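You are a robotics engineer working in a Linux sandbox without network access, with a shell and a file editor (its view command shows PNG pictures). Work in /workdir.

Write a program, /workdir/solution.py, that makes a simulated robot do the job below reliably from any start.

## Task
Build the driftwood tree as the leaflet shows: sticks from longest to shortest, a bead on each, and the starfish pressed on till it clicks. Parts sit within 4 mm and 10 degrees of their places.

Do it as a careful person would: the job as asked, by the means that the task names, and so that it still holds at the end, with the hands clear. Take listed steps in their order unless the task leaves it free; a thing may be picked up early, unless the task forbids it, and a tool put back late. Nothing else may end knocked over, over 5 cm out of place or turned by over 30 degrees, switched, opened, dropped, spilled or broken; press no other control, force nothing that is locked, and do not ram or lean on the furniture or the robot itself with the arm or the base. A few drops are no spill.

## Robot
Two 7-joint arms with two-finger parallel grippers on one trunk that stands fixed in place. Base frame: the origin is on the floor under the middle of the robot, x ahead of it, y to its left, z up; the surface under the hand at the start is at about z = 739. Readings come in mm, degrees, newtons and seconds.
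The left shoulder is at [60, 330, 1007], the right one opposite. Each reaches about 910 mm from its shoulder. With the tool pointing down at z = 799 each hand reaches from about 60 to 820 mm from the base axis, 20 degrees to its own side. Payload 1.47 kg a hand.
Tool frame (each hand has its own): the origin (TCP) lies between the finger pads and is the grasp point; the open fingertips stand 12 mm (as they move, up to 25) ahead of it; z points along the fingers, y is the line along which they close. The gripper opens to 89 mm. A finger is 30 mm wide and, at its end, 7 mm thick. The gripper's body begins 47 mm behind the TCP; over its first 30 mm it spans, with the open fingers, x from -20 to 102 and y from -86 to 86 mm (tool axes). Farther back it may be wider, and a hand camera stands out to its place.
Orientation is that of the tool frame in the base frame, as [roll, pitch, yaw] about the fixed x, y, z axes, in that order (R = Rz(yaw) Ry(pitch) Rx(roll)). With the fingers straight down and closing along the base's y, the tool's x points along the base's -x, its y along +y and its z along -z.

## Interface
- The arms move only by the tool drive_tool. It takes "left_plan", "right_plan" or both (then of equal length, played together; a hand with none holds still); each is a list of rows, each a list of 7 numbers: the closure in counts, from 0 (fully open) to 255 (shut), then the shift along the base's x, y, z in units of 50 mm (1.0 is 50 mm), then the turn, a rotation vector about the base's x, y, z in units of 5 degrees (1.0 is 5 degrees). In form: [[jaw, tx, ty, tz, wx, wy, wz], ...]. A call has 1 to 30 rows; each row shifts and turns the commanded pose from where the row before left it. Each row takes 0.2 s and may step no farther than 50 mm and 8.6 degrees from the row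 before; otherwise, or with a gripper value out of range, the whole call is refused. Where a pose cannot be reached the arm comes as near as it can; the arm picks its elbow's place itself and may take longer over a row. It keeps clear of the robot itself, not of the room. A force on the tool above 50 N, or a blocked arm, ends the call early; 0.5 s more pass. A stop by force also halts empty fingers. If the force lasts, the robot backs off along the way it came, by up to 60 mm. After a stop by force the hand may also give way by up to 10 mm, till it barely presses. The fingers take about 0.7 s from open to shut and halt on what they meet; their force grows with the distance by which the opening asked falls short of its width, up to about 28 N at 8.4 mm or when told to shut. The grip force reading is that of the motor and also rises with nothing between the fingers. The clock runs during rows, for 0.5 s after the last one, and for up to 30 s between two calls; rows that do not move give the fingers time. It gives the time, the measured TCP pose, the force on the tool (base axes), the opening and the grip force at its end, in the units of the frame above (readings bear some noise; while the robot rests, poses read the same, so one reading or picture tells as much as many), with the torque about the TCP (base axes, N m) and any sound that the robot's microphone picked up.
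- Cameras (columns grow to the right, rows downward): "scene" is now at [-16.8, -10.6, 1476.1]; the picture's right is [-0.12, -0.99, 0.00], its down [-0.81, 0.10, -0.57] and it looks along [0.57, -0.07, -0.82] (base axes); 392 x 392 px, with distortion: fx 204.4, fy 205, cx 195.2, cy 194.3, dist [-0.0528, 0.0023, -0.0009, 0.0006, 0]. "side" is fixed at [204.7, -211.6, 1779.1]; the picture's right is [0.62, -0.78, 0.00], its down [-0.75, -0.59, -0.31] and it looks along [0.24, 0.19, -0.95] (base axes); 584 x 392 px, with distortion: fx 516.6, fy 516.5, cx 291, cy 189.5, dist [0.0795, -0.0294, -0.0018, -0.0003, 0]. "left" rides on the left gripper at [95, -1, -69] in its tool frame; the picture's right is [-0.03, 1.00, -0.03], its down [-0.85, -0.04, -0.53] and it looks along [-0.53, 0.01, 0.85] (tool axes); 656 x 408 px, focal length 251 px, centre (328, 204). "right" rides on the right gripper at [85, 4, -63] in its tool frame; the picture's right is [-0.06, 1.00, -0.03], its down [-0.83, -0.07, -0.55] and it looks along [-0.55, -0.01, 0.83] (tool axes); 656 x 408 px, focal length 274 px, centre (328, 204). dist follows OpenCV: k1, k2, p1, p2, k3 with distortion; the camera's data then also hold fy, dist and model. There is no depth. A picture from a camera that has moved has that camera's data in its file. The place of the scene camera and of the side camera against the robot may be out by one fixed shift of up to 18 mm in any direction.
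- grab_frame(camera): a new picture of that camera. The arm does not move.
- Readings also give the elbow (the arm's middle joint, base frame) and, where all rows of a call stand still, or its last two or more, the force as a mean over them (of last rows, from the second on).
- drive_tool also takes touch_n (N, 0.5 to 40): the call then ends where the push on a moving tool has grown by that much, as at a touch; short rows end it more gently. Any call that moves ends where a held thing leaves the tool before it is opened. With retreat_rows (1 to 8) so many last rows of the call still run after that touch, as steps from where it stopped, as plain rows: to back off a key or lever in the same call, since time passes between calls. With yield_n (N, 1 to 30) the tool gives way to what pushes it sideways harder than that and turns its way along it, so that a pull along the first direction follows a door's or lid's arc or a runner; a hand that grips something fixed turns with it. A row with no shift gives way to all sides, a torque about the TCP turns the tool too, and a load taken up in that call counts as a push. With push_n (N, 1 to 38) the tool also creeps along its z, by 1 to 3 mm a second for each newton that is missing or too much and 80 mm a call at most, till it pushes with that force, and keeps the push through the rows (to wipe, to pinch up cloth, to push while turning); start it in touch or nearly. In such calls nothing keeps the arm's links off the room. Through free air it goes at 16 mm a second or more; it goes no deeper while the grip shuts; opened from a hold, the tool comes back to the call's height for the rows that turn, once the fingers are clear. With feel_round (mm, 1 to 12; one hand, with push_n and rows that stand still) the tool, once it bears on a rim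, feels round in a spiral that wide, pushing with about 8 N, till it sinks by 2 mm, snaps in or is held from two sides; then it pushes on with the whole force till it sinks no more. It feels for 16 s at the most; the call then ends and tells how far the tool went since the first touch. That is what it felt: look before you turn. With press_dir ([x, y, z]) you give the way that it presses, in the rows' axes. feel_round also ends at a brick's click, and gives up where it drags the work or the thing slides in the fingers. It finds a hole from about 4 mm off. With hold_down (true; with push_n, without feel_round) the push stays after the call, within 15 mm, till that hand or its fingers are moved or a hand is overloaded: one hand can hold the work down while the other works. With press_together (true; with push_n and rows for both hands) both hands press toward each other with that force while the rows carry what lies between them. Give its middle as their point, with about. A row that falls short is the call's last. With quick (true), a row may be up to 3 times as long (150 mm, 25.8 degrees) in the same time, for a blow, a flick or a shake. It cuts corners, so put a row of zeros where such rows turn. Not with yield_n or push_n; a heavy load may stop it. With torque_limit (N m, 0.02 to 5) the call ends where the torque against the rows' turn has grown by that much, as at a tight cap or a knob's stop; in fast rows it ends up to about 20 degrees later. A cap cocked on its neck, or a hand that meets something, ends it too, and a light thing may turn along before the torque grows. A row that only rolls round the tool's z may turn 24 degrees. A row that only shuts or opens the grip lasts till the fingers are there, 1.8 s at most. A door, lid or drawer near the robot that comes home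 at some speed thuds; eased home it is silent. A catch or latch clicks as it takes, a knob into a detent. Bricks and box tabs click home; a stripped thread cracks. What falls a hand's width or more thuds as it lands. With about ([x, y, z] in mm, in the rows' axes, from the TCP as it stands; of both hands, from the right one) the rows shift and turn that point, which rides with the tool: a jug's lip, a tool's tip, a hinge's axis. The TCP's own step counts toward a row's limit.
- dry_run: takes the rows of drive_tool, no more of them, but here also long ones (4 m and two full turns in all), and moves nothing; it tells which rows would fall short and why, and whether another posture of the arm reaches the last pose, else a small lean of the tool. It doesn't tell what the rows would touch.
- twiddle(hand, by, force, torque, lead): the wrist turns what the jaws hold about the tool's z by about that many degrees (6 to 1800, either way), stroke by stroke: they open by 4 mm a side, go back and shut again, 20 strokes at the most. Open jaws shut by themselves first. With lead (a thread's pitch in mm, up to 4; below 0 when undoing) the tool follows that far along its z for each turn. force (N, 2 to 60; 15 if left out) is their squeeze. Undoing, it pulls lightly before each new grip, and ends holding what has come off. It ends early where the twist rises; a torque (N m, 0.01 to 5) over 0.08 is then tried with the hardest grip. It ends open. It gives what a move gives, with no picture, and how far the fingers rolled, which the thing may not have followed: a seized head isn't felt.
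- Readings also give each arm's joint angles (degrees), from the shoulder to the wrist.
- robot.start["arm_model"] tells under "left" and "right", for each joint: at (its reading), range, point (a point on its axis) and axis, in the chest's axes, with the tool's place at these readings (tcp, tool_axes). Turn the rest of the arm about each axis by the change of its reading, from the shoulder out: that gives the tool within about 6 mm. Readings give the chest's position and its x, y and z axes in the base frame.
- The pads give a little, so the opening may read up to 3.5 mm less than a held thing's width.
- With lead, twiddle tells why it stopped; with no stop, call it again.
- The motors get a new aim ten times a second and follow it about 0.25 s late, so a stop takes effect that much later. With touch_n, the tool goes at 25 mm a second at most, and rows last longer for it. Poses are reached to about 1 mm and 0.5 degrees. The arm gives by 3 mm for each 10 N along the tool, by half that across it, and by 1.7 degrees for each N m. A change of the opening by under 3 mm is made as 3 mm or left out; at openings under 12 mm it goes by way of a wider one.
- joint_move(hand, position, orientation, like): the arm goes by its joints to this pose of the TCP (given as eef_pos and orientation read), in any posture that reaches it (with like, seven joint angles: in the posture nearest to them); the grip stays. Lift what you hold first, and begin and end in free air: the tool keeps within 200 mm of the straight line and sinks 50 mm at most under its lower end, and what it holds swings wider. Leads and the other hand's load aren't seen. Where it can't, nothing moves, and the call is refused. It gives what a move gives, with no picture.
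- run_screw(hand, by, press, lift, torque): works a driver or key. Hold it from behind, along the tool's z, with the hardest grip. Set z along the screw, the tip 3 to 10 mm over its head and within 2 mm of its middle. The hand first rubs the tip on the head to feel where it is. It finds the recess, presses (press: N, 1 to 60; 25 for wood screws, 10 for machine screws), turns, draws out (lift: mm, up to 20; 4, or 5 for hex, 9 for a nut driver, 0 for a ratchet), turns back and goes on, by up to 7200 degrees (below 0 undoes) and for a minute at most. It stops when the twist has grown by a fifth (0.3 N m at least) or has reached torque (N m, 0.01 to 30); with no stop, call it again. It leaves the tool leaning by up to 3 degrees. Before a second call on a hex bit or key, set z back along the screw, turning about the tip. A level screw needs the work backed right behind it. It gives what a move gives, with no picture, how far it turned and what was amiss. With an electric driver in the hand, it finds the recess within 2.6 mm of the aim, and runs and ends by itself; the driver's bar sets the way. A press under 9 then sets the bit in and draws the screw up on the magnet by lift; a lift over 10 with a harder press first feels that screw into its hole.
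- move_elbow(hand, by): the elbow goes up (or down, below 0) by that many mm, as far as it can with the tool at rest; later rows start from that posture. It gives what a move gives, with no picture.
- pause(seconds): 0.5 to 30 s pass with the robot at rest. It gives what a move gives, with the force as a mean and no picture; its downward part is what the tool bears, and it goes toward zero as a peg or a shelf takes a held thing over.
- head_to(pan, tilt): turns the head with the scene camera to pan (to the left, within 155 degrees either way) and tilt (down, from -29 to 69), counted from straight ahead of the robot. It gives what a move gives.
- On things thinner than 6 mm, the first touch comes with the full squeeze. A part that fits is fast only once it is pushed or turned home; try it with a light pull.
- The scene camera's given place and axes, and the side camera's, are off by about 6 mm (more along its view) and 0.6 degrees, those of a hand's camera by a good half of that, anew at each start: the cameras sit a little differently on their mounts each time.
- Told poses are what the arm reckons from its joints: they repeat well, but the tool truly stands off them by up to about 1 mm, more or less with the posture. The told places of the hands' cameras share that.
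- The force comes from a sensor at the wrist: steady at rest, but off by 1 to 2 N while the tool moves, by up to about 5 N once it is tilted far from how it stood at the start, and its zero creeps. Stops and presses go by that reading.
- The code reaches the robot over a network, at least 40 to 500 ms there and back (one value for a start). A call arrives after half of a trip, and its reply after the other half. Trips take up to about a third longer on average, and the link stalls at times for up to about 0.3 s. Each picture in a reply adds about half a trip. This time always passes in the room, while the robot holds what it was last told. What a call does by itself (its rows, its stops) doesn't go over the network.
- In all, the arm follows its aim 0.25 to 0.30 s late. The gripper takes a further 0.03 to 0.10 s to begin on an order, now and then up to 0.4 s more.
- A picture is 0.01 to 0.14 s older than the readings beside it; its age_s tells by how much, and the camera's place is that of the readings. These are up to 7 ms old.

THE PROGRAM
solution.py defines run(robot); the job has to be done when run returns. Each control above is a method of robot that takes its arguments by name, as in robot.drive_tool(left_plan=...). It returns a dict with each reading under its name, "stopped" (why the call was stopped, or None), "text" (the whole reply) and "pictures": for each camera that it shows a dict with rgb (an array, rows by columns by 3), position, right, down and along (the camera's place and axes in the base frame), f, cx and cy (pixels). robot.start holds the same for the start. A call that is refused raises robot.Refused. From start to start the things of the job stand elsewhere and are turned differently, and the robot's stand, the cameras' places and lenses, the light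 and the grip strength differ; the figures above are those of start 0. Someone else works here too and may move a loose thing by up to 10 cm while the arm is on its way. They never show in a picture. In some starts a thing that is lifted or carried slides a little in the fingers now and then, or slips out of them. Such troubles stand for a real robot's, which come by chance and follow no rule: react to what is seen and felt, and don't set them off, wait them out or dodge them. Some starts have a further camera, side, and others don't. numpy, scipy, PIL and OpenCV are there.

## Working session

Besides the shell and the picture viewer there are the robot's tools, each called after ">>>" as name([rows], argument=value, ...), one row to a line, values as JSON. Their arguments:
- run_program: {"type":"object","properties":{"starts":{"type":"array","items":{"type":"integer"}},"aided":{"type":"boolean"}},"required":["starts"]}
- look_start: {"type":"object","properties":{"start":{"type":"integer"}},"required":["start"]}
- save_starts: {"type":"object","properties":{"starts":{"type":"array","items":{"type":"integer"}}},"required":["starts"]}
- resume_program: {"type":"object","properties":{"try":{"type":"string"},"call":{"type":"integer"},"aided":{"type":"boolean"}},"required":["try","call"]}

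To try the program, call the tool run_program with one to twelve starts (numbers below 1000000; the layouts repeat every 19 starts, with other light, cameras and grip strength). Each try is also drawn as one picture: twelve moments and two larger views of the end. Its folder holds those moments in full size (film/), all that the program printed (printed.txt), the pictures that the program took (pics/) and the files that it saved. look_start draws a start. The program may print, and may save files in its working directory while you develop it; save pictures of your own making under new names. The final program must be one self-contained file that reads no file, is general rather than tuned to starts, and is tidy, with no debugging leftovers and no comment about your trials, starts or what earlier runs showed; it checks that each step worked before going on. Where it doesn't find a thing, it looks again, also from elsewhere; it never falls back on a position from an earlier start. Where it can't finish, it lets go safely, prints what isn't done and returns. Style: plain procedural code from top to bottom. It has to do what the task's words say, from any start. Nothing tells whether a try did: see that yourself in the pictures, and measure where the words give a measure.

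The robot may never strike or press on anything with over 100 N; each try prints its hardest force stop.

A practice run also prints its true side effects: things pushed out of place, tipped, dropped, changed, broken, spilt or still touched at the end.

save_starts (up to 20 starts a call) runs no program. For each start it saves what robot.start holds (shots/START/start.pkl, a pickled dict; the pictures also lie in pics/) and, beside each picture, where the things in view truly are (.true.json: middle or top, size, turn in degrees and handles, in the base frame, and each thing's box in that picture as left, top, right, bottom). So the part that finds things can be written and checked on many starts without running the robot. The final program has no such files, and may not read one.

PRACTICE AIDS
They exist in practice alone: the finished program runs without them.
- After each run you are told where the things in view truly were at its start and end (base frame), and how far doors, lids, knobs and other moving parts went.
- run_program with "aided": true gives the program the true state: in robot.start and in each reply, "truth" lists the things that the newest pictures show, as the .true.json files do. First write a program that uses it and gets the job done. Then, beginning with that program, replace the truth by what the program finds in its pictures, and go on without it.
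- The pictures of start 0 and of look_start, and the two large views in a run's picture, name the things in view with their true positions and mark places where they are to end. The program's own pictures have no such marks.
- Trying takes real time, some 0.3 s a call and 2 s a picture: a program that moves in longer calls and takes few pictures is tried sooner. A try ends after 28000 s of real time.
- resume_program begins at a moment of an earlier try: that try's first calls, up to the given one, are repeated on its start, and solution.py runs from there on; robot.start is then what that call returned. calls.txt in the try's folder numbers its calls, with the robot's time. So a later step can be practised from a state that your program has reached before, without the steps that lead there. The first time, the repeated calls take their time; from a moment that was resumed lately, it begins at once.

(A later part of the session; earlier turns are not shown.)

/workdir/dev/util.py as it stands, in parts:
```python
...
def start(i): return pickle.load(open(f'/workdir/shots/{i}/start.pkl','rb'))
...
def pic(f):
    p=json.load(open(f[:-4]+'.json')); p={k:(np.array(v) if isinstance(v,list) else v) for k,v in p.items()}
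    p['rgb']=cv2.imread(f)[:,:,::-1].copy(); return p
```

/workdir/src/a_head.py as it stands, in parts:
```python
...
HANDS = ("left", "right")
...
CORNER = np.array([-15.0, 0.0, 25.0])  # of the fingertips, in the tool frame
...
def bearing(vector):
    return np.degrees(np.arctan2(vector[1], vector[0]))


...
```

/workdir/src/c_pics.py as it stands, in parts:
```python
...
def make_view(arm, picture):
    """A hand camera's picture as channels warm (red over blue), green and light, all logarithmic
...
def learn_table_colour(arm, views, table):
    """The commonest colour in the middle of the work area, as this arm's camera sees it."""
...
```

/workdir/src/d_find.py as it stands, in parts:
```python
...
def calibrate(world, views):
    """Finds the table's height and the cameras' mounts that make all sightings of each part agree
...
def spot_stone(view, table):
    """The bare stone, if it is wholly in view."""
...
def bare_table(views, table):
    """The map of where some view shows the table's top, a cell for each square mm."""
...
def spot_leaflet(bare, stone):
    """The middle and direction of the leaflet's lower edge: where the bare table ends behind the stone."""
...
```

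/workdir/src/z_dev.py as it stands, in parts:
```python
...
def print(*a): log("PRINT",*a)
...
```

>>> run_program(starts=[102,103,104,105,106,107,108,109,110])

```text
start 102: the program ran to its end; ended at 1134 s after 572 calls; force stops 0; side effects: none; picture: runs/035_start102/film.png
truly, at the start (base frame, mm): stone tree base middle [535.0, 101.0, 852.0], turned -86.0 degrees; driftwood stick middle [487.0, 344.0, 739.0], turned -95.0 degrees; sea glass bead middle [426.0, -37.0, 737.0], turned -58.0 degrees; driftwood stick middle [372.0, 331.0, 739.0], turned -7.0 degrees; sea glass bead middle [312.0, 191.0, 737.0], turned -20.0 degrees; driftwood stick middle [622.0, -96.0, 739.0], turned 106.0 degrees; sea glass bead middle [378.0, 224.0, 737.0], turned -94.0 degrees; driftwood stick middle [649.0, 369.0, 739.0], turned 164.0 degrees; sea glass bead middle [373.0, -82.0, 737.0], turned -108.0 degrees; driftwood stick middle [423.0, 70.0, 739.0], turned 118.0 degrees; sea glass bead middle [410.0, -123.0, 737.0], turned -52.0 degrees; driftwood stick middle [356.0, -15.0, 739.0], turned -12.0 degrees; sea glass bead middle [484.0, -115.0, 737.0], turned -56.0 degrees; driftwood stick middle [572.0, 255.0, 739.0], turned -128.0 degrees; sea glass bead middle [372.0, -146.0, 737.0], turned -9.0 degrees; starfish topper middle [577.0, -114.0, 779.0], turned -121.0 degrees
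truly, at the end (base frame, mm): stone tree base middle [535.0, 101.0, 852.0], turned -86.0 degrees; driftwood stick middle [535.0, 100.0, 776.0], turned -86.0 degrees; sea glass bead middle [534.0, 100.0, 790.0], turned -102.0 degrees; driftwood stick middle [534.0, 101.0, 803.0], turned -60.0 degrees; sea glass bead middle [534.0, 101.0, 817.0], turned -46.0 degrees; driftwood stick middle [534.0, 101.0, 830.0], turned 76.0 degrees; sea glass bead middle [534.0, 101.0, 844.0], turned -110.0 degrees; driftwood stick middle [535.0, 101.0, 857.0], turned 108.0 degrees; sea glass bead middle [535.0, 101.0, 870.0], turned -123.0 degrees; driftwood stick middle [535.0, 100.0, 884.0], turned 73.0 degrees; sea glass bead middle [535.0, 101.0, 897.0], turned -36.0 degrees; driftwood stick middle [534.0, 101.0, 911.0], turned -70.0 degrees; sea glass bead middle [534.0, 101.0, 925.0], turned -39.0 degrees; driftwood stick middle [535.0, 100.0, 938.0], turned -85.0 degrees; sea glass bead middle [535.0, 101.0, 952.0], turned 19.0 degrees; starfish topper middle [535.0, 101.0, 994.0], turned -85.0 degrees
Setback: the fingers are empty.
Setback: the next part is not in sight.
Setback: the arm fell short of a pose.
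Setback: the fingers are empty.
Setback: the star is no longer where it was.
The tree is built.

start 103: the program ran to its end; ended at 796 s after 491 calls; force stops 0; side effects: none; picture: runs/035_start103/film.png
truly, at the start (base frame, mm): stone tree base middle [462.0, 175.0, 858.0], turned -160.0 degrees; driftwood stick middle [326.0, 272.0, 739.0], turned -87.0 degrees; sea glass bead middle [364.0, 102.0, 737.0], turned -124.0 degrees; driftwood stick middle [267.0, 273.0, 739.0], turned 89.0 degrees; sea glass bead middle [734.0, -63.0, 737.0], turned -32.0 degrees; driftwood stick middle [570.0, -22.0, 739.0], turned -100.0 degrees; sea glass bead middle [346.0, -96.0, 737.0], turned -133.0 degrees; driftwood stick middle [550.0, 428.0, 739.0], turned -78.0 degrees; sea glass bead middle [610.0, 173.0, 737.0], turned 67.0 degrees; driftwood stick middle [393.0, 346.0, 739.0], turned -93.0 degrees; sea glass bead middle [395.0, 26.0, 737.0], turned -65.0 degrees; driftwood stick middle [465.0, 13.0, 739.0], turned -130.0 degrees; sea glass bead middle [389.0, -92.0, 737.0], turned 173.0 degrees; driftwood stick middle [587.0, 238.0, 739.0], turned -97.0 degrees; sea glass bead middle [323.0, -41.0, 737.0], turned -131.0 degrees; starfish topper middle [500.0, -91.0, 781.0], turned 31.0 degrees
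truly, at the end (base frame, mm): stone tree base middle [462.0, 175.0, 858.0], turned -160.0 degrees; driftwood stick middle [461.0, 175.0, 778.0], turned 21.0 degrees; sea glass bead middle [461.0, 174.0, 792.0], turned -138.0 degrees; driftwood stick middle [461.0, 175.0, 806.0], turned 45.0 degrees; sea glass bead middle [461.0, 175.0, 821.0], turned -33.0 degrees; driftwood stick middle [461.0, 175.0, 835.0], turned -178.0 degrees; sea glass bead middle [462.0, 175.0, 933.0], turned -59.0 degrees; driftwood stick middle [461.0, 175.0, 863.0], turned 36.0 degrees; sea glass bead middle [462.0, 175.0, 962.0], turned 38.0 degrees; driftwood stick middle [462.0, 174.0, 891.0], turned 0.0 degrees; sea glass bead middle [462.0, 175.0, 905.0], turned -66.0 degrees; driftwood stick middle [461.0, 175.0, 919.0], turned -143.0 degrees; sea glass bead middle [461.0, 175.0, 849.0], turned -130.0 degrees; driftwood stick middle [462.0, 175.0, 948.0], turned 22.0 degrees; sea glass bead middle [462.0, 175.0, 877.0], turned -41.0 degrees; starfish topper middle [462.0, 175.0, 1006.0], turned 21.0 degrees
Setback: the arm fell short of a pose.
The tree is built.

start 104: the program ran to its end; ended at 816 s after 485 calls; force stops 0; side effects: none; picture: runs/035_start104/film.png
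truly, at the start (base frame, mm): stone tree base middle [467.0, 77.0, 876.0], turned -110.0 degrees; driftwood stick middle [454.0, 302.0, 746.0], turned -88.0 degrees; sea glass bead middle [385.0, -112.0, 743.0], turned 38.0 degrees; driftwood stick middle [617.0, -28.0, 746.0], turned -76.0 degrees; sea glass bead middle [350.0, -180.0, 743.0], turned -7.0 degrees; driftwood stick middle [602.0, 311.0, 746.0], turned -94.0 degrees; sea glass bead middle [474.0, -208.0, 743.0], turned 55.0 degrees; driftwood stick middle [351.0, 150.0, 746.0], turned 92.0 degrees; sea glass bead middle [375.0, -43.0, 743.0], turned 106.0 degrees; driftwood stick middle [574.0, -65.0, 746.0], turned -83.0 degrees; sea glass bead middle [330.0, -127.0, 743.0], turned -118.0 degrees; driftwood stick middle [308.0, 362.0, 746.0], turned 153.0 degrees; sea glass bead middle [462.0, -27.0, 743.0], turned -114.0 degrees; driftwood stick middle [544.0, 221.0, 746.0], turned -106.0 degrees; sea glass bead middle [353.0, 30.0, 743.0], turned 120.0 degrees; starfish topper middle [483.0, -133.0, 792.0], turned -80.0 degrees
truly, at the end (base frame, mm): stone tree base middle [467.0, 77.0, 876.0], turned -110.0 degrees; driftwood stick middle [468.0, 77.0, 789.0], turned -111.0 degrees; sea glass bead middle [467.0, 77.0, 804.0], turned 25.0 degrees; driftwood stick middle [467.0, 77.0, 820.0], turned -86.0 degrees; sea glass bead middle [467.0, 77.0, 835.0], turned -12.0 degrees; driftwood stick middle [467.0, 77.0, 850.0], turned 51.0 degrees; sea glass bead middle [467.0, 76.0, 959.0], turned 47.0 degrees; driftwood stick middle [467.0, 78.0, 881.0], turned 83.0 degrees; sea glass bead middle [468.0, 77.0, 897.0], turned 60.0 degrees; driftwood stick middle [467.0, 77.0, 912.0], turned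 -132.0 degrees; sea glass bead middle [467.0, 77.0, 928.0], turned -88.0 degrees; driftwood stick middle [468.0, 77.0, 943.0], turned -95.0 degrees; sea glass bead middle [468.0, 77.0, 866.0], turned 162.0 degrees; driftwood stick middle [467.0, 77.0, 974.0], turned -110.0 degrees; sea glass bead middle [467.0, 77.0, 990.0], turned 105.0 degrees; starfish topper middle [467.0, 77.0, 1038.0], turned -110.0 degrees
The tree is built.

start 105: the program ran to its end; ended at 861 s after 474 calls; force stops 0; side effects: none; picture: runs/035_start105/film.png
truly, at the start (base frame, mm): stone tree base middle [517.0, -43.0, 873.0], turned -106.0 degrees; driftwood stick middle [339.0, 198.0, 745.0], turned -88.0 degrees; sea glass bead middle [455.0, -170.0, 742.0], turned -180.0 degrees; driftwood stick middle [622.0, -185.0, 745.0], turned -91.0 degrees; sea glass bead middle [394.0, -172.0, 742.0], turned -21.0 degrees; driftwood stick middle [477.0, 195.0, 745.0], turned 84.0 degrees; sea glass bead middle [355.0, -214.0, 742.0], turned -127.0 degrees; driftwood stick middle [583.0, 252.0, 745.0], turned 86.0 degrees; sea glass bead middle [465.0, -228.0, 742.0], turned -37.0 degrees; driftwood stick middle [308.0, -54.0, 745.0], turned 130.0 degrees; sea glass bead middle [611.0, 7.0, 742.0], turned 77.0 degrees; driftwood stick middle [411.0, -34.0, 745.0], turned -87.0 degrees; sea glass bead middle [333.0, -256.0, 742.0], turned 170.0 degrees; driftwood stick middle [391.0, 153.0, 745.0], turned 80.0 degrees; sea glass bead middle [424.0, -137.0, 742.0], turned 37.0 degrees; starfish topper middle [511.0, -245.0, 790.0], turned 171.0 degrees
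truly, at the end (base frame, mm): stone tree base middle [517.0, -43.0, 873.0], turned -106.0 degrees; driftwood stick middle [516.0, -44.0, 787.0], turned -106.0 degrees; sea glass bead middle [516.0, -43.0, 986.0], turned 122.0 degrees; driftwood stick middle [517.0, -44.0, 817.0], turned -83.0 degrees; sea glass bead middle [516.0, -43.0, 924.0], turned -2.0 degrees; driftwood stick middle [516.0, -43.0, 848.0], turned -124.0 degrees; sea glass bead middle [516.0, -44.0, 955.0], turned -112.0 degrees; driftwood stick middle [516.0, -43.0, 878.0], turned -92.0 degrees; sea glass bead middle [516.0, -44.0, 802.0], turned -46.0 degrees; driftwood stick middle [517.0, -43.0, 909.0], turned 52.0 degrees; sea glass bead middle [517.0, -43.0, 833.0], turned 166.0 degrees; driftwood stick middle [517.0, -44.0, 940.0], turned -89.0 degrees; sea glass bead middle [517.0, -44.0, 863.0], turned -144.0 degrees; driftwood stick middle [517.0, -44.0, 970.0], turned 74.0 degrees; sea glass bead middle [516.0, -44.0, 894.0], turned 97.0 degrees; starfish topper middle [517.0, -43.0, 1033.0], turned -106.0 degrees
The tree is built.

start 106: the program ran to its end; ended at 903 s after 515 calls; force stops 0; side effects: none; picture: runs/035_start106/film.png
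truly, at the start (base frame, mm): stone tree base middle [620.0, 84.0, 879.0], turned -69.0 degrees; driftwood stick middle [721.0, 305.0, 753.0], turned 85.0 degrees; sea glass bead middle [449.0, -133.0, 750.0], turned 108.0 degrees; driftwood stick middle [442.0, 217.0, 753.0], turned -90.0 degrees; sea glass bead middle [392.0, -106.0, 750.0], turned -147.0 degrees; driftwood stick middle [612.0, 302.0, 753.0], turned 99.0 degrees; sea glass bead middle [459.0, -204.0, 750.0], turned 7.0 degrees; driftwood stick middle [655.0, -164.0, 753.0], turned 107.0 degrees; sea glass bead middle [705.0, 11.0, 750.0], turned 59.0 degrees; driftwood stick middle [520.0, 235.0, 753.0], turned -90.0 degrees; sea glass bead middle [503.0, 111.0, 750.0], turned -86.0 degrees; driftwood stick middle [464.0, 20.0, 753.0], turned -88.0 degrees; sea glass bead middle [498.0, -190.0, 750.0], turned 58.0 degrees; driftwood stick middle [529.0, -76.0, 753.0], turned 4.0 degrees; sea glass bead middle [400.0, -5.0, 750.0], turned 102.0 degrees; starfish topper middle [594.0, -189.0, 798.0], turned 64.0 degrees
truly, at the end (base frame, mm): stone tree base middle [620.0, 84.0, 879.0], turned -69.0 degrees; driftwood stick middle [620.0, 85.0, 794.0], turned -69.0 degrees; sea glass bead middle [619.0, 84.0, 810.0], turned 122.0 degrees; driftwood stick middle [619.0, 84.0, 825.0], turned -44.0 degrees; sea glass bead middle [619.0, 84.0, 840.0], turned -118.0 degrees; driftwood stick middle [619.0, 84.0, 855.0], turned 93.0 degrees; sea glass bead middle [619.0, 84.0, 870.0], turned 13.0 degrees; driftwood stick middle [619.0, 84.0, 885.0], turned -55.0 degrees; sea glass bead middle [619.0, 84.0, 900.0], turned 14.0 degrees; driftwood stick middle [620.0, 84.0, 915.0], turned -90.0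 degrees; sea glass bead middle [620.0, 85.0, 930.0], turned -85.0 degrees; driftwood stick middle [620.0, 84.0, 945.0], turned -52.0 degrees; sea glass bead middle [619.0, 85.0, 960.0], turned 73.0 degrees; driftwood stick middle [620.0, 84.0, 976.0], turned -68.0 degrees; sea glass bead middle [619.0, 85.0, 991.0], turned 117.0 degrees; starfish topper middle [620.0, 84.0, 1038.0], turned -69.0 degrees
The tree is built.

start 107: the program ran to its end; ended at 285 s after 174 calls; force stops 0; side effects: none; picture: runs/035_start107/film.png
truly, at the start (base frame, mm): stone tree base middle [524.0, -56.0, 862.0], turned -115.0 degrees; driftwood stick middle [559.0, 148.0, 741.0], turned -104.0 degrees; sea glass bead middle [606.0, -149.0, 739.0], turned 140.0 degrees; driftwood stick middle [419.0, 186.0, 741.0], turned 36.0 degrees; sea glass bead middle [391.0, 55.0, 739.0], turned 141.0 degrees; driftwood stick middle [666.0, 90.0, 741.0], turned 64.0 degrees; sea glass bead middle [489.0, 111.0, 739.0], turned -141.0 degrees; driftwood stick middle [613.0, -225.0, 741.0], turned -147.0 degrees; sea glass bead middle [333.0, -158.0, 739.0], turned 49.0 degrees; driftwood stick middle [402.0, -287.0, 741.0], turned -168.0 degrees; sea glass bead middle [355.0, -46.0, 739.0], turned -71.0 degrees; driftwood stick middle [796.0, 214.0, 741.0], turned 24.0 degrees; sea glass bead middle [649.0, -81.0, 739.0], turned 13.0 degrees; driftwood stick middle [383.0, 7.0, 741.0], turned -168.0 degrees; sea glass bead middle [416.0, -101.0, 739.0], turned 101.0 degrees; starfish topper middle [463.0, -188.0, 784.0], turned 38.0 degrees
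truly, at the end (base frame, mm): stone tree base middle [524.0, -56.0, 862.0], turned -115.0 degrees; driftwood stick middle [559.0, 148.0, 741.0], turned -104.0 degrees; sea glass bead middle [606.0, -149.0, 739.0], turned 140.0 degrees; driftwood stick middle [419.0, 186.0, 741.0], turned 36.0 degrees; sea glass bead middle [391.0, 55.0, 739.0], turned 141.0 degrees; driftwood stick middle [666.0, 90.0, 741.0], turned 64.0 degrees; sea glass bead middle [489.0, 111.0, 739.0], turned -141.0 degrees; driftwood stick middle [613.0, -225.0, 741.0], turned -147.0 degrees; sea glass bead middle [333.0, -158.0, 739.0], turned 49.0 degrees; driftwood stick middle [402.0, -287.0, 741.0], turned -168.0 degrees; sea glass bead middle [355.0, -46.0, 739.0], turned -71.0 degrees; driftwood stick middle [796.0, 214.0, 741.0], turned 24.0 degrees; sea glass bead middle [649.0, -81.0, 739.0], turned 13.0 degrees; driftwood stick middle [383.0, 7.0, 741.0], turned -168.0 degrees; sea glass bead middle [416.0, -101.0, 739.0], turned 101.0 degrees; starfish topper middle [463.0, -188.0, 784.0], turned 38.0 degrees
Setback: the beads on the leaflet are not those on the table.
Setback: the beads on the leaflet are not those on the table.
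Setback: the beads on the leaflet are not those on the table.
Setback: the beads on the leaflet are not those on the table.
Setback: the beads on the leaflet are not those on the table.
Setback: the beads on the leaflet are not those on the table.
Setback: the beads on the leaflet are not those on the table.
Setback: the beads on the leaflet are not those on the table.
Not done: 7 sticks, 7 beads and the starfish are not on the tree.

start 108: the program ran to its end; ended at 884 s after 445 calls; force stops 0; side effects: none; picture: runs/035_start108/film.png
truly, at the start (base frame, mm): stone tree base middle [532.0, -32.0, 862.0], turned -80.0 degrees; driftwood stick middle [331.0, 162.0, 739.0], turned -103.0 degrees; sea glass bead middle [655.0, -127.0, 737.0], turned 19.0 degrees; driftwood stick middle [660.0, 142.0, 739.0], turned 86.0 degrees; sea glass bead middle [351.0, 6.0, 737.0], turned 152.0 degrees; driftwood stick middle [511.0, 191.0, 739.0], turned -89.0 degrees; sea glass bead middle [392.0, -80.0, 737.0], turned 148.0 degrees; driftwood stick middle [401.0, 114.0, 739.0], turned 79.0 degrees; sea glass bead middle [413.0, -135.0, 737.0], turned -52.0 degrees; driftwood stick middle [628.0, -243.0, 739.0], turned 71.0 degrees; sea glass bead middle [303.0, -163.0, 737.0], turned -42.0 degrees; driftwood stick middle [590.0, 165.0, 739.0], turned 76.0 degrees; sea glass bead middle [430.0, -254.0, 737.0], turned -162.0 degrees; driftwood stick middle [521.0, -183.0, 739.0], turned 178.0 degrees; sea glass bead middle [458.0, -301.0, 737.0], turned 129.0 degrees; starfish topper middle [514.0, -312.0, 783.0], turned -155.0 degrees
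truly, at the end (base frame, mm): stone tree base middle [532.0, -32.0, 862.0], turned -80.0 degrees; driftwood stick middle [533.0, -32.0, 780.0], turned -79.0 degrees; sea glass bead middle [532.0, -32.0, 971.0], turned -12.0 degrees; driftwood stick middle [532.0, -32.0, 809.0], turned 125.0 degrees; sea glass bead middle [532.0, -32.0, 912.0], turned 107.0 degrees; driftwood stick middle [532.0, -32.0, 838.0], turned 82.0 degrees; sea glass bead middle [532.0, -32.0, 941.0], turned 150.0 degrees; driftwood stick middle [532.0, -31.0, 868.0], turned 115.0 degrees; sea glass bead middle [532.0, -32.0, 794.0], turned -26.0 degrees; driftwood stick middle [533.0, -32.0, 897.0], turned 80.0 degrees; sea glass bead middle [532.0, -32.0, 824.0], turned 4.0 degrees; driftwood stick middle [533.0, -32.0, 926.0], turned 117.0 degrees; sea glass bead middle [532.0, -31.0, 853.0], turned -132.0 degrees; driftwood stick middle [532.0, -32.0, 956.0], turned 101.0 degrees; sea glass bead middle [533.0, -31.0, 882.0], turned 155.0 degrees; starfish topper middle [532.0, -32.0, 1016.0], turned -79.0 degrees
The tree is built.

start 109: the program ran to its end; ended at 809 s after 479 calls; force stops 0; side effects: none; picture: runs/035_start109/film.png
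truly, at the start (base frame, mm): stone tree base middle [404.0, 60.0, 866.0], turned 111.0 degrees; driftwood stick middle [342.0, 236.0, 752.0], turned -100.0 degrees; sea glass bead middle [414.0, -182.0, 750.0], turned -90.0 degrees; driftwood stick middle [507.0, 266.0, 752.0], turned -72.0 degrees; sea glass bead middle [515.0, -213.0, 750.0], turned -179.0 degrees; driftwood stick middle [720.0, 328.0, 752.0], turned 10.0 degrees; sea glass bead middle [443.0, -225.0, 750.0], turned 136.0 degrees; driftwood stick middle [625.0, -160.0, 752.0], turned -92.0 degrees; sea glass bead middle [424.0, -36.0, 750.0], turned 127.0 degrees; driftwood stick middle [590.0, 118.0, 752.0], turned -45.0 degrees; sea glass bead middle [316.0, -44.0, 750.0], turned -20.0 degrees; driftwood stick middle [402.0, 199.0, 752.0], turned 108.0 degrees; sea glass bead middle [574.0, -10.0, 750.0], turned -127.0 degrees; driftwood stick middle [581.0, 301.0, 752.0], turned 18.0 degrees; sea glass bead middle [343.0, -170.0, 750.0], turned 15.0 degrees; starfish topper middle [450.0, -100.0, 793.0], turned 159.0 degrees
truly, at the end (base frame, mm): stone tree base middle [404.0, 61.0, 866.0], turned 111.0 degrees; driftwood stick middle [404.0, 61.0, 790.0], turned -68.0 degrees; sea glass bead middle [404.0, 61.0, 967.0], turned -120.0 degrees; driftwood stick middle [404.0, 61.0, 817.0], turned -45.0 degrees; sea glass bead middle [404.0, 61.0, 912.0], turned -120.0 degrees; driftwood stick middle [404.0, 61.0, 844.0], turned -87.0 degrees; sea glass bead middle [404.0, 61.0, 858.0], turned 93.0 degrees; driftwood stick middle [405.0, 60.0, 871.0], turned -55.0 degrees; sea glass bead middle [404.0, 61.0, 885.0], turned 76.0 degrees; driftwood stick middle [404.0, 60.0, 898.0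], turned -89.0 degrees; sea glass bead middle [404.0, 61.0, 831.0], turned -71.0 degrees; driftwood stick middle [404.0, 61.0, 926.0], turned 128.0 degrees; sea glass bead middle [404.0, 61.0, 939.0], turned -156.0 degrees; driftwood stick middle [405.0, 60.0, 953.0], turned -68.0 degrees; sea glass bead middle [404.0, 61.0, 803.0], turned 2.0 degrees; starfish topper middle [404.0, 61.0, 1009.0], turned 112.0 degrees
The tree is built.

start 110: the program ran to its end; ended at 903 s after 536 calls; force stops 0; side effects: none; picture: runs/035_start110/film.png
truly, at the start (base frame, mm): stone tree base middle [424.0, -20.0, 877.0], turned 17.0 degrees; driftwood stick middle [348.0, 213.0, 756.0], turned 81.0 degrees; sea glass bead middle [420.0, -164.0, 754.0], turned 160.0 degrees; driftwood stick middle [473.0, 231.0, 756.0], turned 101.0 degrees; sea glass bead middle [286.0, -34.0, 754.0], turned 157.0 degrees; driftwood stick middle [470.0, -228.0, 756.0], turned 3.0 degrees; sea glass bead middle [550.0, -9.0, 754.0], turned -21.0 degrees; driftwood stick middle [556.0, 226.0, 756.0], turned -66.0 degrees; sea glass bead middle [364.0, -253.0, 754.0], turned 143.0 degrees; driftwood stick middle [254.0, 114.0, 756.0], turned -103.0 degrees; sea glass bead middle [371.0, -312.0, 754.0], turned -98.0 degrees; driftwood stick middle [556.0, -118.0, 756.0], turned -26.0 degrees; sea glass bead middle [381.0, -156.0, 754.0], turned 53.0 degrees; driftwood stick middle [287.0, -175.0, 756.0], turned 119.0 degrees; sea glass bead middle [338.0, -98.0, 754.0], turned -6.0 degrees; starfish topper middle [644.0, -283.0, 799.0], turned -98.0 degrees
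truly, at the end (base frame, mm): stone tree base middle [423.0, -21.0, 877.0], turned 17.0 degrees; driftwood stick middle [423.0, -21.0, 796.0], turned 18.0 degrees; sea glass bead middle [423.0, -21.0, 810.0], turned 101.0 degrees; driftwood stick middle [423.0, -21.0, 825.0], turned -138.0 degrees; sea glass bead middle [423.0, -21.0, 926.0], turned 136.0 degrees; driftwood stick middle [423.0, -21.0, 854.0], turned -1.0 degrees; sea glass bead middle [423.0, -21.0, 868.0], turned 25.0 degrees; driftwood stick middle [423.0, -21.0, 883.0], turned 32.0 degrees; sea glass bead middle [423.0, -21.0, 897.0], turned 125.0 degrees; driftwood stick middle [423.0, -21.0, 911.0], turned 176.0 degrees; sea glass bead middle [423.0, -21.0, 839.0], turned -101.0 degrees; driftwood stick middle [423.0, -20.0, 940.0], turned 33.0 degrees; sea glass bead middle [423.0, -20.0, 955.0], turned 6.0 degrees; driftwood stick middle [423.0, -21.0, 969.0], turned -163.0 degrees; sea glass bead middle [423.0, -21.0, 984.0], turned -66.0 degrees; starfish topper middle [423.0, -21.0, 1029.0], turned -163.0 degrees
The tree is built.
```

```bash
cd /workdir; ls runs/035_start107/pics | grep png | head -30 | tr '\n' ' '; cat dev/leaf.py; cat dev/off.py; head -40 runs/035_start107/calls.txt | cut -c1-150
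```

```text
000_left.png 000_right.png 000_scene.png 000_side.png 006_left.png 008_left.png 011_left.png 013_left.png 017_right.png 019_right.png 021_right.png 024_right.png 027_right.png 030_right.png 032_right.png 035_right.png 037_right.png 039_right.png 043_left.png 045_left.png 048_left.png 050_left.png 053_left.png 056_left.png 058_left.png 061_left.png 063_left.png 065_left.png 069_right.png 071_right.png import sys;sys.path.insert(0,'/workdir/dev')
from off import *
ims=[]
for d in sys.argv[1:]:
    w=pickle.load(open(f'runs/{d}/world.pkl','rb'))
    v=[v for v in runviews(d,lambda m:m['by']=='look_wide' and m['n']<60 and m['axes'][2,0]>.8)][-1]
    up,ac=np.mgrid[297:0:-.7,0:420:.7];im=rgbat(v,on_leaflet(w,ac,up));im=np.uint8(np.clip(im*(225/np.median(im,(0,1))),0,255))
    cv2.putText(im,d[4:]+' '+''.join(c[0] for c in w.colours),(380,22),0,.7,(0,0,255),2);ims.append(im)
cv2.imwrite('/tmp/a.png',np.vstack([np.hstack(ims[i:i+2]) for i in range(0,len(ims),2)]))
import sys;sys.path.insert(0,'/workdir/dev')
from util import *
def load(*names):
    g={}
    exec(compile(''.join(open(f).read() for f in sorted(glob.glob('/workdir/src/[a-y]_*.py'))),'src','exec'),g);return g
G=load();globals().update({k:v for k,v in G.items() if not k.startswith('__')})
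def views(i,run='010'):
    d=start(i);arms={};mnt={}
    for h in HANDS:
        arms[h]=Record(name=h,mount=np.zeros(6),opening=88.8,table_colour=np.zeros(4,'f4'))
        p=d['pictures'][h];R=Rotation.from_euler('xyz',d[h+'_orientation'],degrees=True).as_matrix()
        mnt[h]=(R.T@(np.array(p['position'])-d[h+'_eef_pos']),R.T@np.array([p['right'],p['down'],p['along']]).T)
    V=[]
    for f in sorted(glob.glob(f'/workdir/runs/{run}_start{i}/pics/*_[lr]*.png'))[2:]:
        p=pic(f);h=f.split('_')[-1][:-4];a=arms[h]
        a.axes=np.array([p['right'],p['down'],p['along']]).T@mnt[h][1].T;a.tcp=p['position']-a.axes@mnt[h][0]
        a.corner=a.tcp+a.axes@CORNER;a.heading=bearing(a.axes[:,0])
        v=make_view(a,p);v.rgb=p['rgb'];V.append(v)
    for h in HANDS: learn_table_colour(arms[h],[v for v in V if v.arm is arms[h]],739)
    return arms,V
def pview(f,arms):
    r,q=pickle.load(open(f,'rb'));h,p=list(r['pictures'].items())[0];a=arms[h]
    a.tcp=np.array(q[h+'_eef_pos']);a.axes=Rotation.from_euler('xyz',q[h+'_orientation'],degrees=True).as_matrix();a.opening=q[h+'_gripper_width']
    a.corner=a.tcp+a.axes@CORNER;a.heading=bearing(a.axes[:,0])
    v=make_view(a,p);v.rgb=p['rgb'];v.corner=a.tcp+a.axes@CORNER;v.truth=r.get('truth');return v
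def rgbat(v,P,gain=1.):
    return np.clip(cv2.remap(v.rgb[:,:,::-1].copy(),project(v,P).astype('f4'),None,cv2.INTER_LINEAR)*gain,0,255).astype('u1')
def runviews(d,pick=lambda m:True):
    M=pickle.load(open(f'/workdir/runs/{d}/views.pkl','rb'));F=sorted(glob.glob(f'/workdir/runs/{d}/pics/*_[lr]*.png'),key=lambda f:int(f.split('/')[-1].split('_')[0]))[-len(M):];V=[]
    for m,f in zip(M,F):
        if not pick(m):continue
        a=Record(name=m['hand'],mount=m['mount'],opening=m['opening'],table_colour=m['colour'],tcp=m['tcp'],axes=m['axes'],heading=m['heading'],corner=m['tcp']+m['axes']@CORNER)
        p=pic(f);v=make_view(a,p);v.rgb=p['rgb'];v.m=Record(**m);V.append(v)
    return V
1 1.2 s drive_tool
2 2.4 s drive_tool
3 5.4 s joint_move
4 7.0 s joint_move
5 7.1 s grab_frame
6 9.2 s joint_move
7 9.3 s grab_frame
8 11.3 s joint_move
9 11.4 s grab_frame
10 13.0 s joint_move
11 13.1 s grab_frame
12 15.7 s joint_move
13 17.9 s joint_move
14 18.0 s grab_frame
15 20.1 s joint_move
16 20.2 s grab_frame
17 22.3 s joint_move
18 22.4 s grab_frame
19 24.1 s joint_move
20 24.1 s grab_frame
21 31.1 s joint_move
22 31.2 s grab_frame
23 36.4 s joint_move
24 36.4 s grab_frame
25 40.0 s joint_move
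26 40.1 s grab_frame
27 42.2 s joint_move
28 42.2 s grab_frame
29 44.4 s joint_move
30 44.4 s grab_frame
31 46.1 s joint_move
32 46.2 s grab_frame
33 48.8 s joint_move
34 51.2 s joint_move
35 51.3 s grab_frame
36 53.4 s joint_move
37 53.5 s grab_frame
38 55.6 s joint_move
39 55.7 s grab_frame
40 57.4 s joint_move
```

```bash
cd /workdir && python - <<'EOF'
import cv2,numpy as np
d='runs/035_start107/pics/'
ims=[cv2.imread(d+n) for n in('027_right.png','056_left.png','006_left.png','017_right.png')]
cv2.imwrite('/tmp/a.png',np.vstack([np.hstack(ims[:2]),np.hstack(ims[2:])]))
ims=[cv2.imread(d+n) for n in('030_right.png','056_left.png','006_left.png','017_right.png')]
cv2.imwrite('/tmp/a.png',np.vstack([np.hstack(ims[:2]),np.hstack(ims[2:])]))
EOF
```

```text
(no output)
```

View /tmp/a.png

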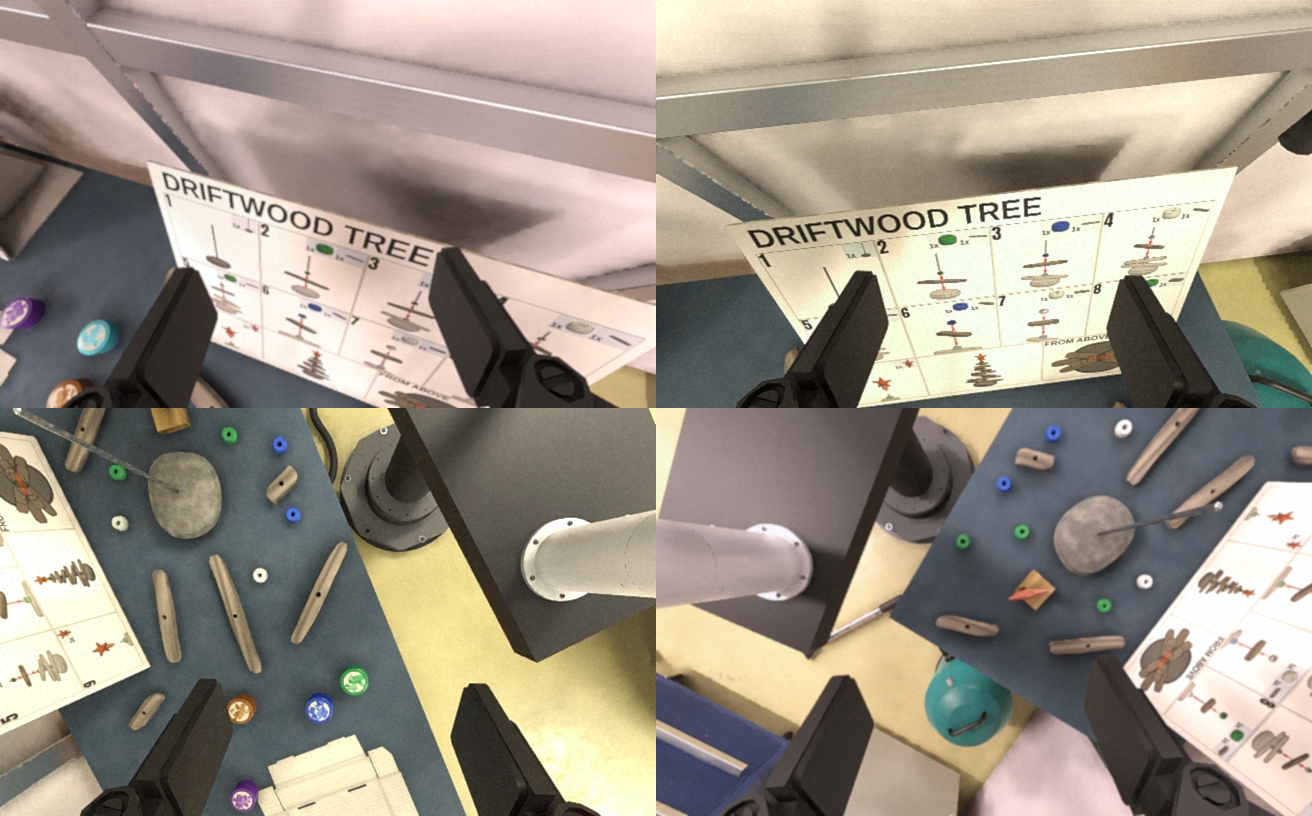

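>>> save_starts(starts=[100,101,102,103,104,105,106,107,108,109,110])

```text
shots/100: start.pkl, pics/000_scene.true.json, pics/000_right.true.json, pics/000_left.true.json, pics/000_side.true.json
shots/101: start.pkl, pics/000_scene.true.json, pics/000_right.true.json, pics/000_left.true.json, pics/000_side.true.json
shots/102: start.pkl, pics/000_scene.true.json, pics/000_right.true.json, pics/000_left.true.json, pics/000_side.true.json
shots/103: start.pkl, pics/000_scene.true.json, pics/000_right.true.json, pics/000_left.true.json, pics/000_side.true.json
shots/104: start.pkl, pics/000_scene.true.json, pics/000_right.true.json, pics/000_left.true.json, pics/000_side.true.json
shots/105: start.pkl, pics/000_scene.true.json, pics/000_right.true.json, pics/000_left.true.json, pics/000_side.true.json
shots/106: start.pkl, pics/000_scene.true.json, pics/000_right.true.json, pics/000_left.true.json, pics/000_side.true.json
shots/107: start.pkl, pics/000_scene.true.json, pics/000_right.true.json, pics/000_left.true.json, pics/000_side.true.json
shots/108: start.pkl, pics/000_scene.true.json, pics/000_right.true.json, pics/000_left.true.json, pics/000_side.true.json
shots/109: start.pkl, pics/000_scene.true.json, pics/000_right.true.json, pics/000_left.true.json, pics/000_side.true.json
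shots/110: start.pkl, pics/000_scene.true.json, pics/000_right.true.json, pics/000_left.true.json, pics/000_side.true.json
```

```bash
cd /workdir && cat dev/util.py; ls shots | tr '\n' ' '; ls runs | sed 's/_start/ /' | awk '{a[$1]=a[$1]" "$2} END{for(k in a) print k":"a[k]}' | sort
```

```text
import json,glob,pickle,numpy as np,cv2
def truth(i):
    T={}
    for f in glob.glob(f'/workdir/shots/{i}/pics/*.true.json'):
        for t in json.load(open(f))['things']:
            T[(t['name'],tuple(t['centre']))]=t
    return sorted(T.values(),key=lambda t:(t['name'],-t['size'][0]))
def start(i): return pickle.load(open(f'/workdir/shots/{i}/start.pkl','rb'))
def ray(p,u,v):
    K=np.array([[p['f'],0,p['cx']],[0,p.get('fy',p['f']),p['cy']],[0,0,1.]])
    x,y=cv2.undistortPoints(np.array([[[u,v]]],float),K,np.array(p.get('dist',[0]*5),float))[0,0]
    d=np.array(p['along'])+x*np.array(p['right'])+y*np.array(p['down'])
    return np.array(p['position']),d/np.linalg.norm(d)
def tri(rs):
    A=sum(np.eye(3)-np.outer(d,d) for o,d in rs);b=sum((np.eye(3)-np.outer(d,d))@o for o,d in rs)
    return np.linalg.solve(A,b)
def proj(p,X):
    d=np.asarray(X,float)-p['position']; z=d@p['along']
    return np.stack([p['cx']+p['f']*(d@p['right'])/z,p['cy']+p['f']*(d@p['down'])/z],-1)
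def plane(p,o,a,b,ra,rb,s):
    A,B=np.meshgrid(np.arange(ra[0],ra[1],1/s),np.arange(rb[0],rb[1],1/s))
    uv=proj(p,np.array(o)+A[...,None]*np.array(a)+B[...,None]*np.array(b)).astype(np.float32)
    return cv2.remap(p['rgb'][:,:,::-1].copy(),uv[...,0],uv[...,1],cv2.INTER_CUBIC)
def ld(f):
    r,q=pickle.load(open(f,'rb'));return list(r['pictures'].values())[0],q
def grid(im,ra,rb,s,st=10):
    o=im.copy()
    for x in range(ra[0],ra[1],st):
        cv2.line(o,(int((x-ra[0])*s),0),(int((x-ra[0])*s),9999),(0,0,255) if x==0 else (0,255,255),1)
    for x in range(rb[0],rb[1],st):
        cv2.line(o,(0,int((x-rb[0])*s)),(9999,int((x-rb[0])*s)),(0,0,255) if x==0 else (0,255,255),1)
    return cv2.addWeighted(o,.35,im,.65,0)
def pic(f):
    p=json.load(open(f[:-4]+'.json')); p={k:(np.array(v) if isinstance(v,list) else v) for k,v in p.items()}
    p['rgb']=cv2.imread(f)[:,:,::-1].copy(); return p
0 1 10 100 101 102 103 104 105 106 107 108 109 11 110 12 13 14 15 16 17 18 19 2 20 3 38 4 5 57 6 7 8 9 002: 1
004: 0
005: 0
006: 0
007: 0
008: 0
009: 0
010: 0 1 10 11 2 3 4 5 6 7 8 9
011: 1
012: 1
013: 4 5
014: 10 12 13 14 15 16 17 18 8
015: 0 11 14
016: 11 12 18 5
017: 0 1 11 12 18 2
018: 10 13 3 4 6 7 8 9
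019: 3 4
020: 10 13 14 15 6 7 8 9
021: 15
022: 8
023: 8
024: 8
025: 10
026: 19 24
027: 19
028: 20 24
029: 24
030: 24
031: 15 21 30 31 35 36 37 38 8
032: 22 25 28
033: 22 25
034: 100 101
035: 102 103 104 105 106 107 108 109 110
```

>>> save_starts(starts=[21,22,24,25,28,30,31,35,36,37])

```text
shots/21: start.pkl, pics/000_scene.true.json, pics/000_right.true.json, pics/000_left.true.json, pics/000_side.true.json
shots/22: start.pkl, pics/000_scene.true.json, pics/000_right.true.json, pics/000_left.true.json, pics/000_side.true.json
shots/24: start.pkl, pics/000_scene.true.json, pics/000_right.true.json, pics/000_left.true.json, pics/000_side.true.json
shots/25: start.pkl, pics/000_scene.true.json, pics/000_right.true.json, pics/000_left.true.json, pics/000_side.true.json
shots/28: start.pkl, pics/000_scene.true.json, pics/000_right.true.json, pics/000_left.true.json, pics/000_side.true.json
shots/30: start.pkl, pics/000_scene.true.json, pics/000_right.true.json, pics/000_left.true.json, pics/000_side.true.json
shots/31: start.pkl, pics/000_scene.true.json, pics/000_right.true.json, pics/000_left.true.json, pics/000_side.true.json
shots/35: start.pkl, pics/000_scene.true.json, pics/000_right.true.json, pics/000_left.true.json, pics/000_side.true.json
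shots/36: start.pkl, pics/000_scene.true.json, pics/000_right.true.json, pics/000_left.true.json, pics/000_side.true.json
shots/37: start.pkl, pics/000_scene.true.json, pics/000_right.true.json, pics/000_left.true.json, pics/000_side.true.json
```

```bash
cd /workdir && cat > dev/surv.py <<'EOF'
import sys;sys.path.insert(0,'/workdir/dev')
from off import *
def rviews(d,n=10,skip=0):
    i=int(d.split('start')[1]);s=start(i);arms={};mnt={}
    for h in HANDS:
        arms[h]=Record(name=h,mount=np.zeros(6),opening=88.8,table_colour=np.zeros(4,'f4'))
        p=s['pictures'][h];R=Rotation.from_euler('xyz',s[h+'_orientation'],degrees=True).as_matrix()
        mnt[h]=(R.T@(np.array(p['position'])-s[h+'_eef_pos']),R.T@np.array([p['right'],p['down'],p['along']]).T)
    V=[]
    for f in sorted(glob.glob(f'/workdir/runs/{d}/pics/*_[lr]*.png'),key=lambda f:int(f.split('/')[-1].split('_')[0]))[2+skip:2+skip+n]:
        p=pic(f);h=f.split('_')[-1][:-4];a=arms[h]
        a.axes=np.array([p['right'],p['down'],p['along']]).T@mnt[h][1].T;a.tcp=p['position']-a.axes@mnt[h][0]
        a.corner=a.tcp+a.axes@CORNER;a.heading=bearing(a.axes[:,0])
        v=make_view(a,p);v.rgb=p['rgb'];V.append(v)
    for h in HANDS: learn_table_colour(arms[h],[v for v in V[:8] if v.arm is arms[h]],739)
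    w=Record(arms=arms,table=739.,scale=1.16,built=0,loose=[],block=None,first_room=np.zeros((1,1)),topped=False)
    return w,V
EOF
python - <<'EOF'
import sys;sys.path.insert(0,'/workdir/dev')
from surv import *
w,V=rviews('035_start107')
calibrate(w,V[:8]);st=spot_stone(V[8],w.table);bare=bare_table(V[:9],w.table)
print(w.table,st.xy,spot_leaflet(bare,st))
cv2.imwrite('/tmp/a.png',np.uint8(bare[::-1,::-1]*255))
EOF
```

```text
733.5110547867613 [523.82152047 -56.6094347 ] namespace(xy=array([910., -57.]), yaw=np.float64(-0.0))
```

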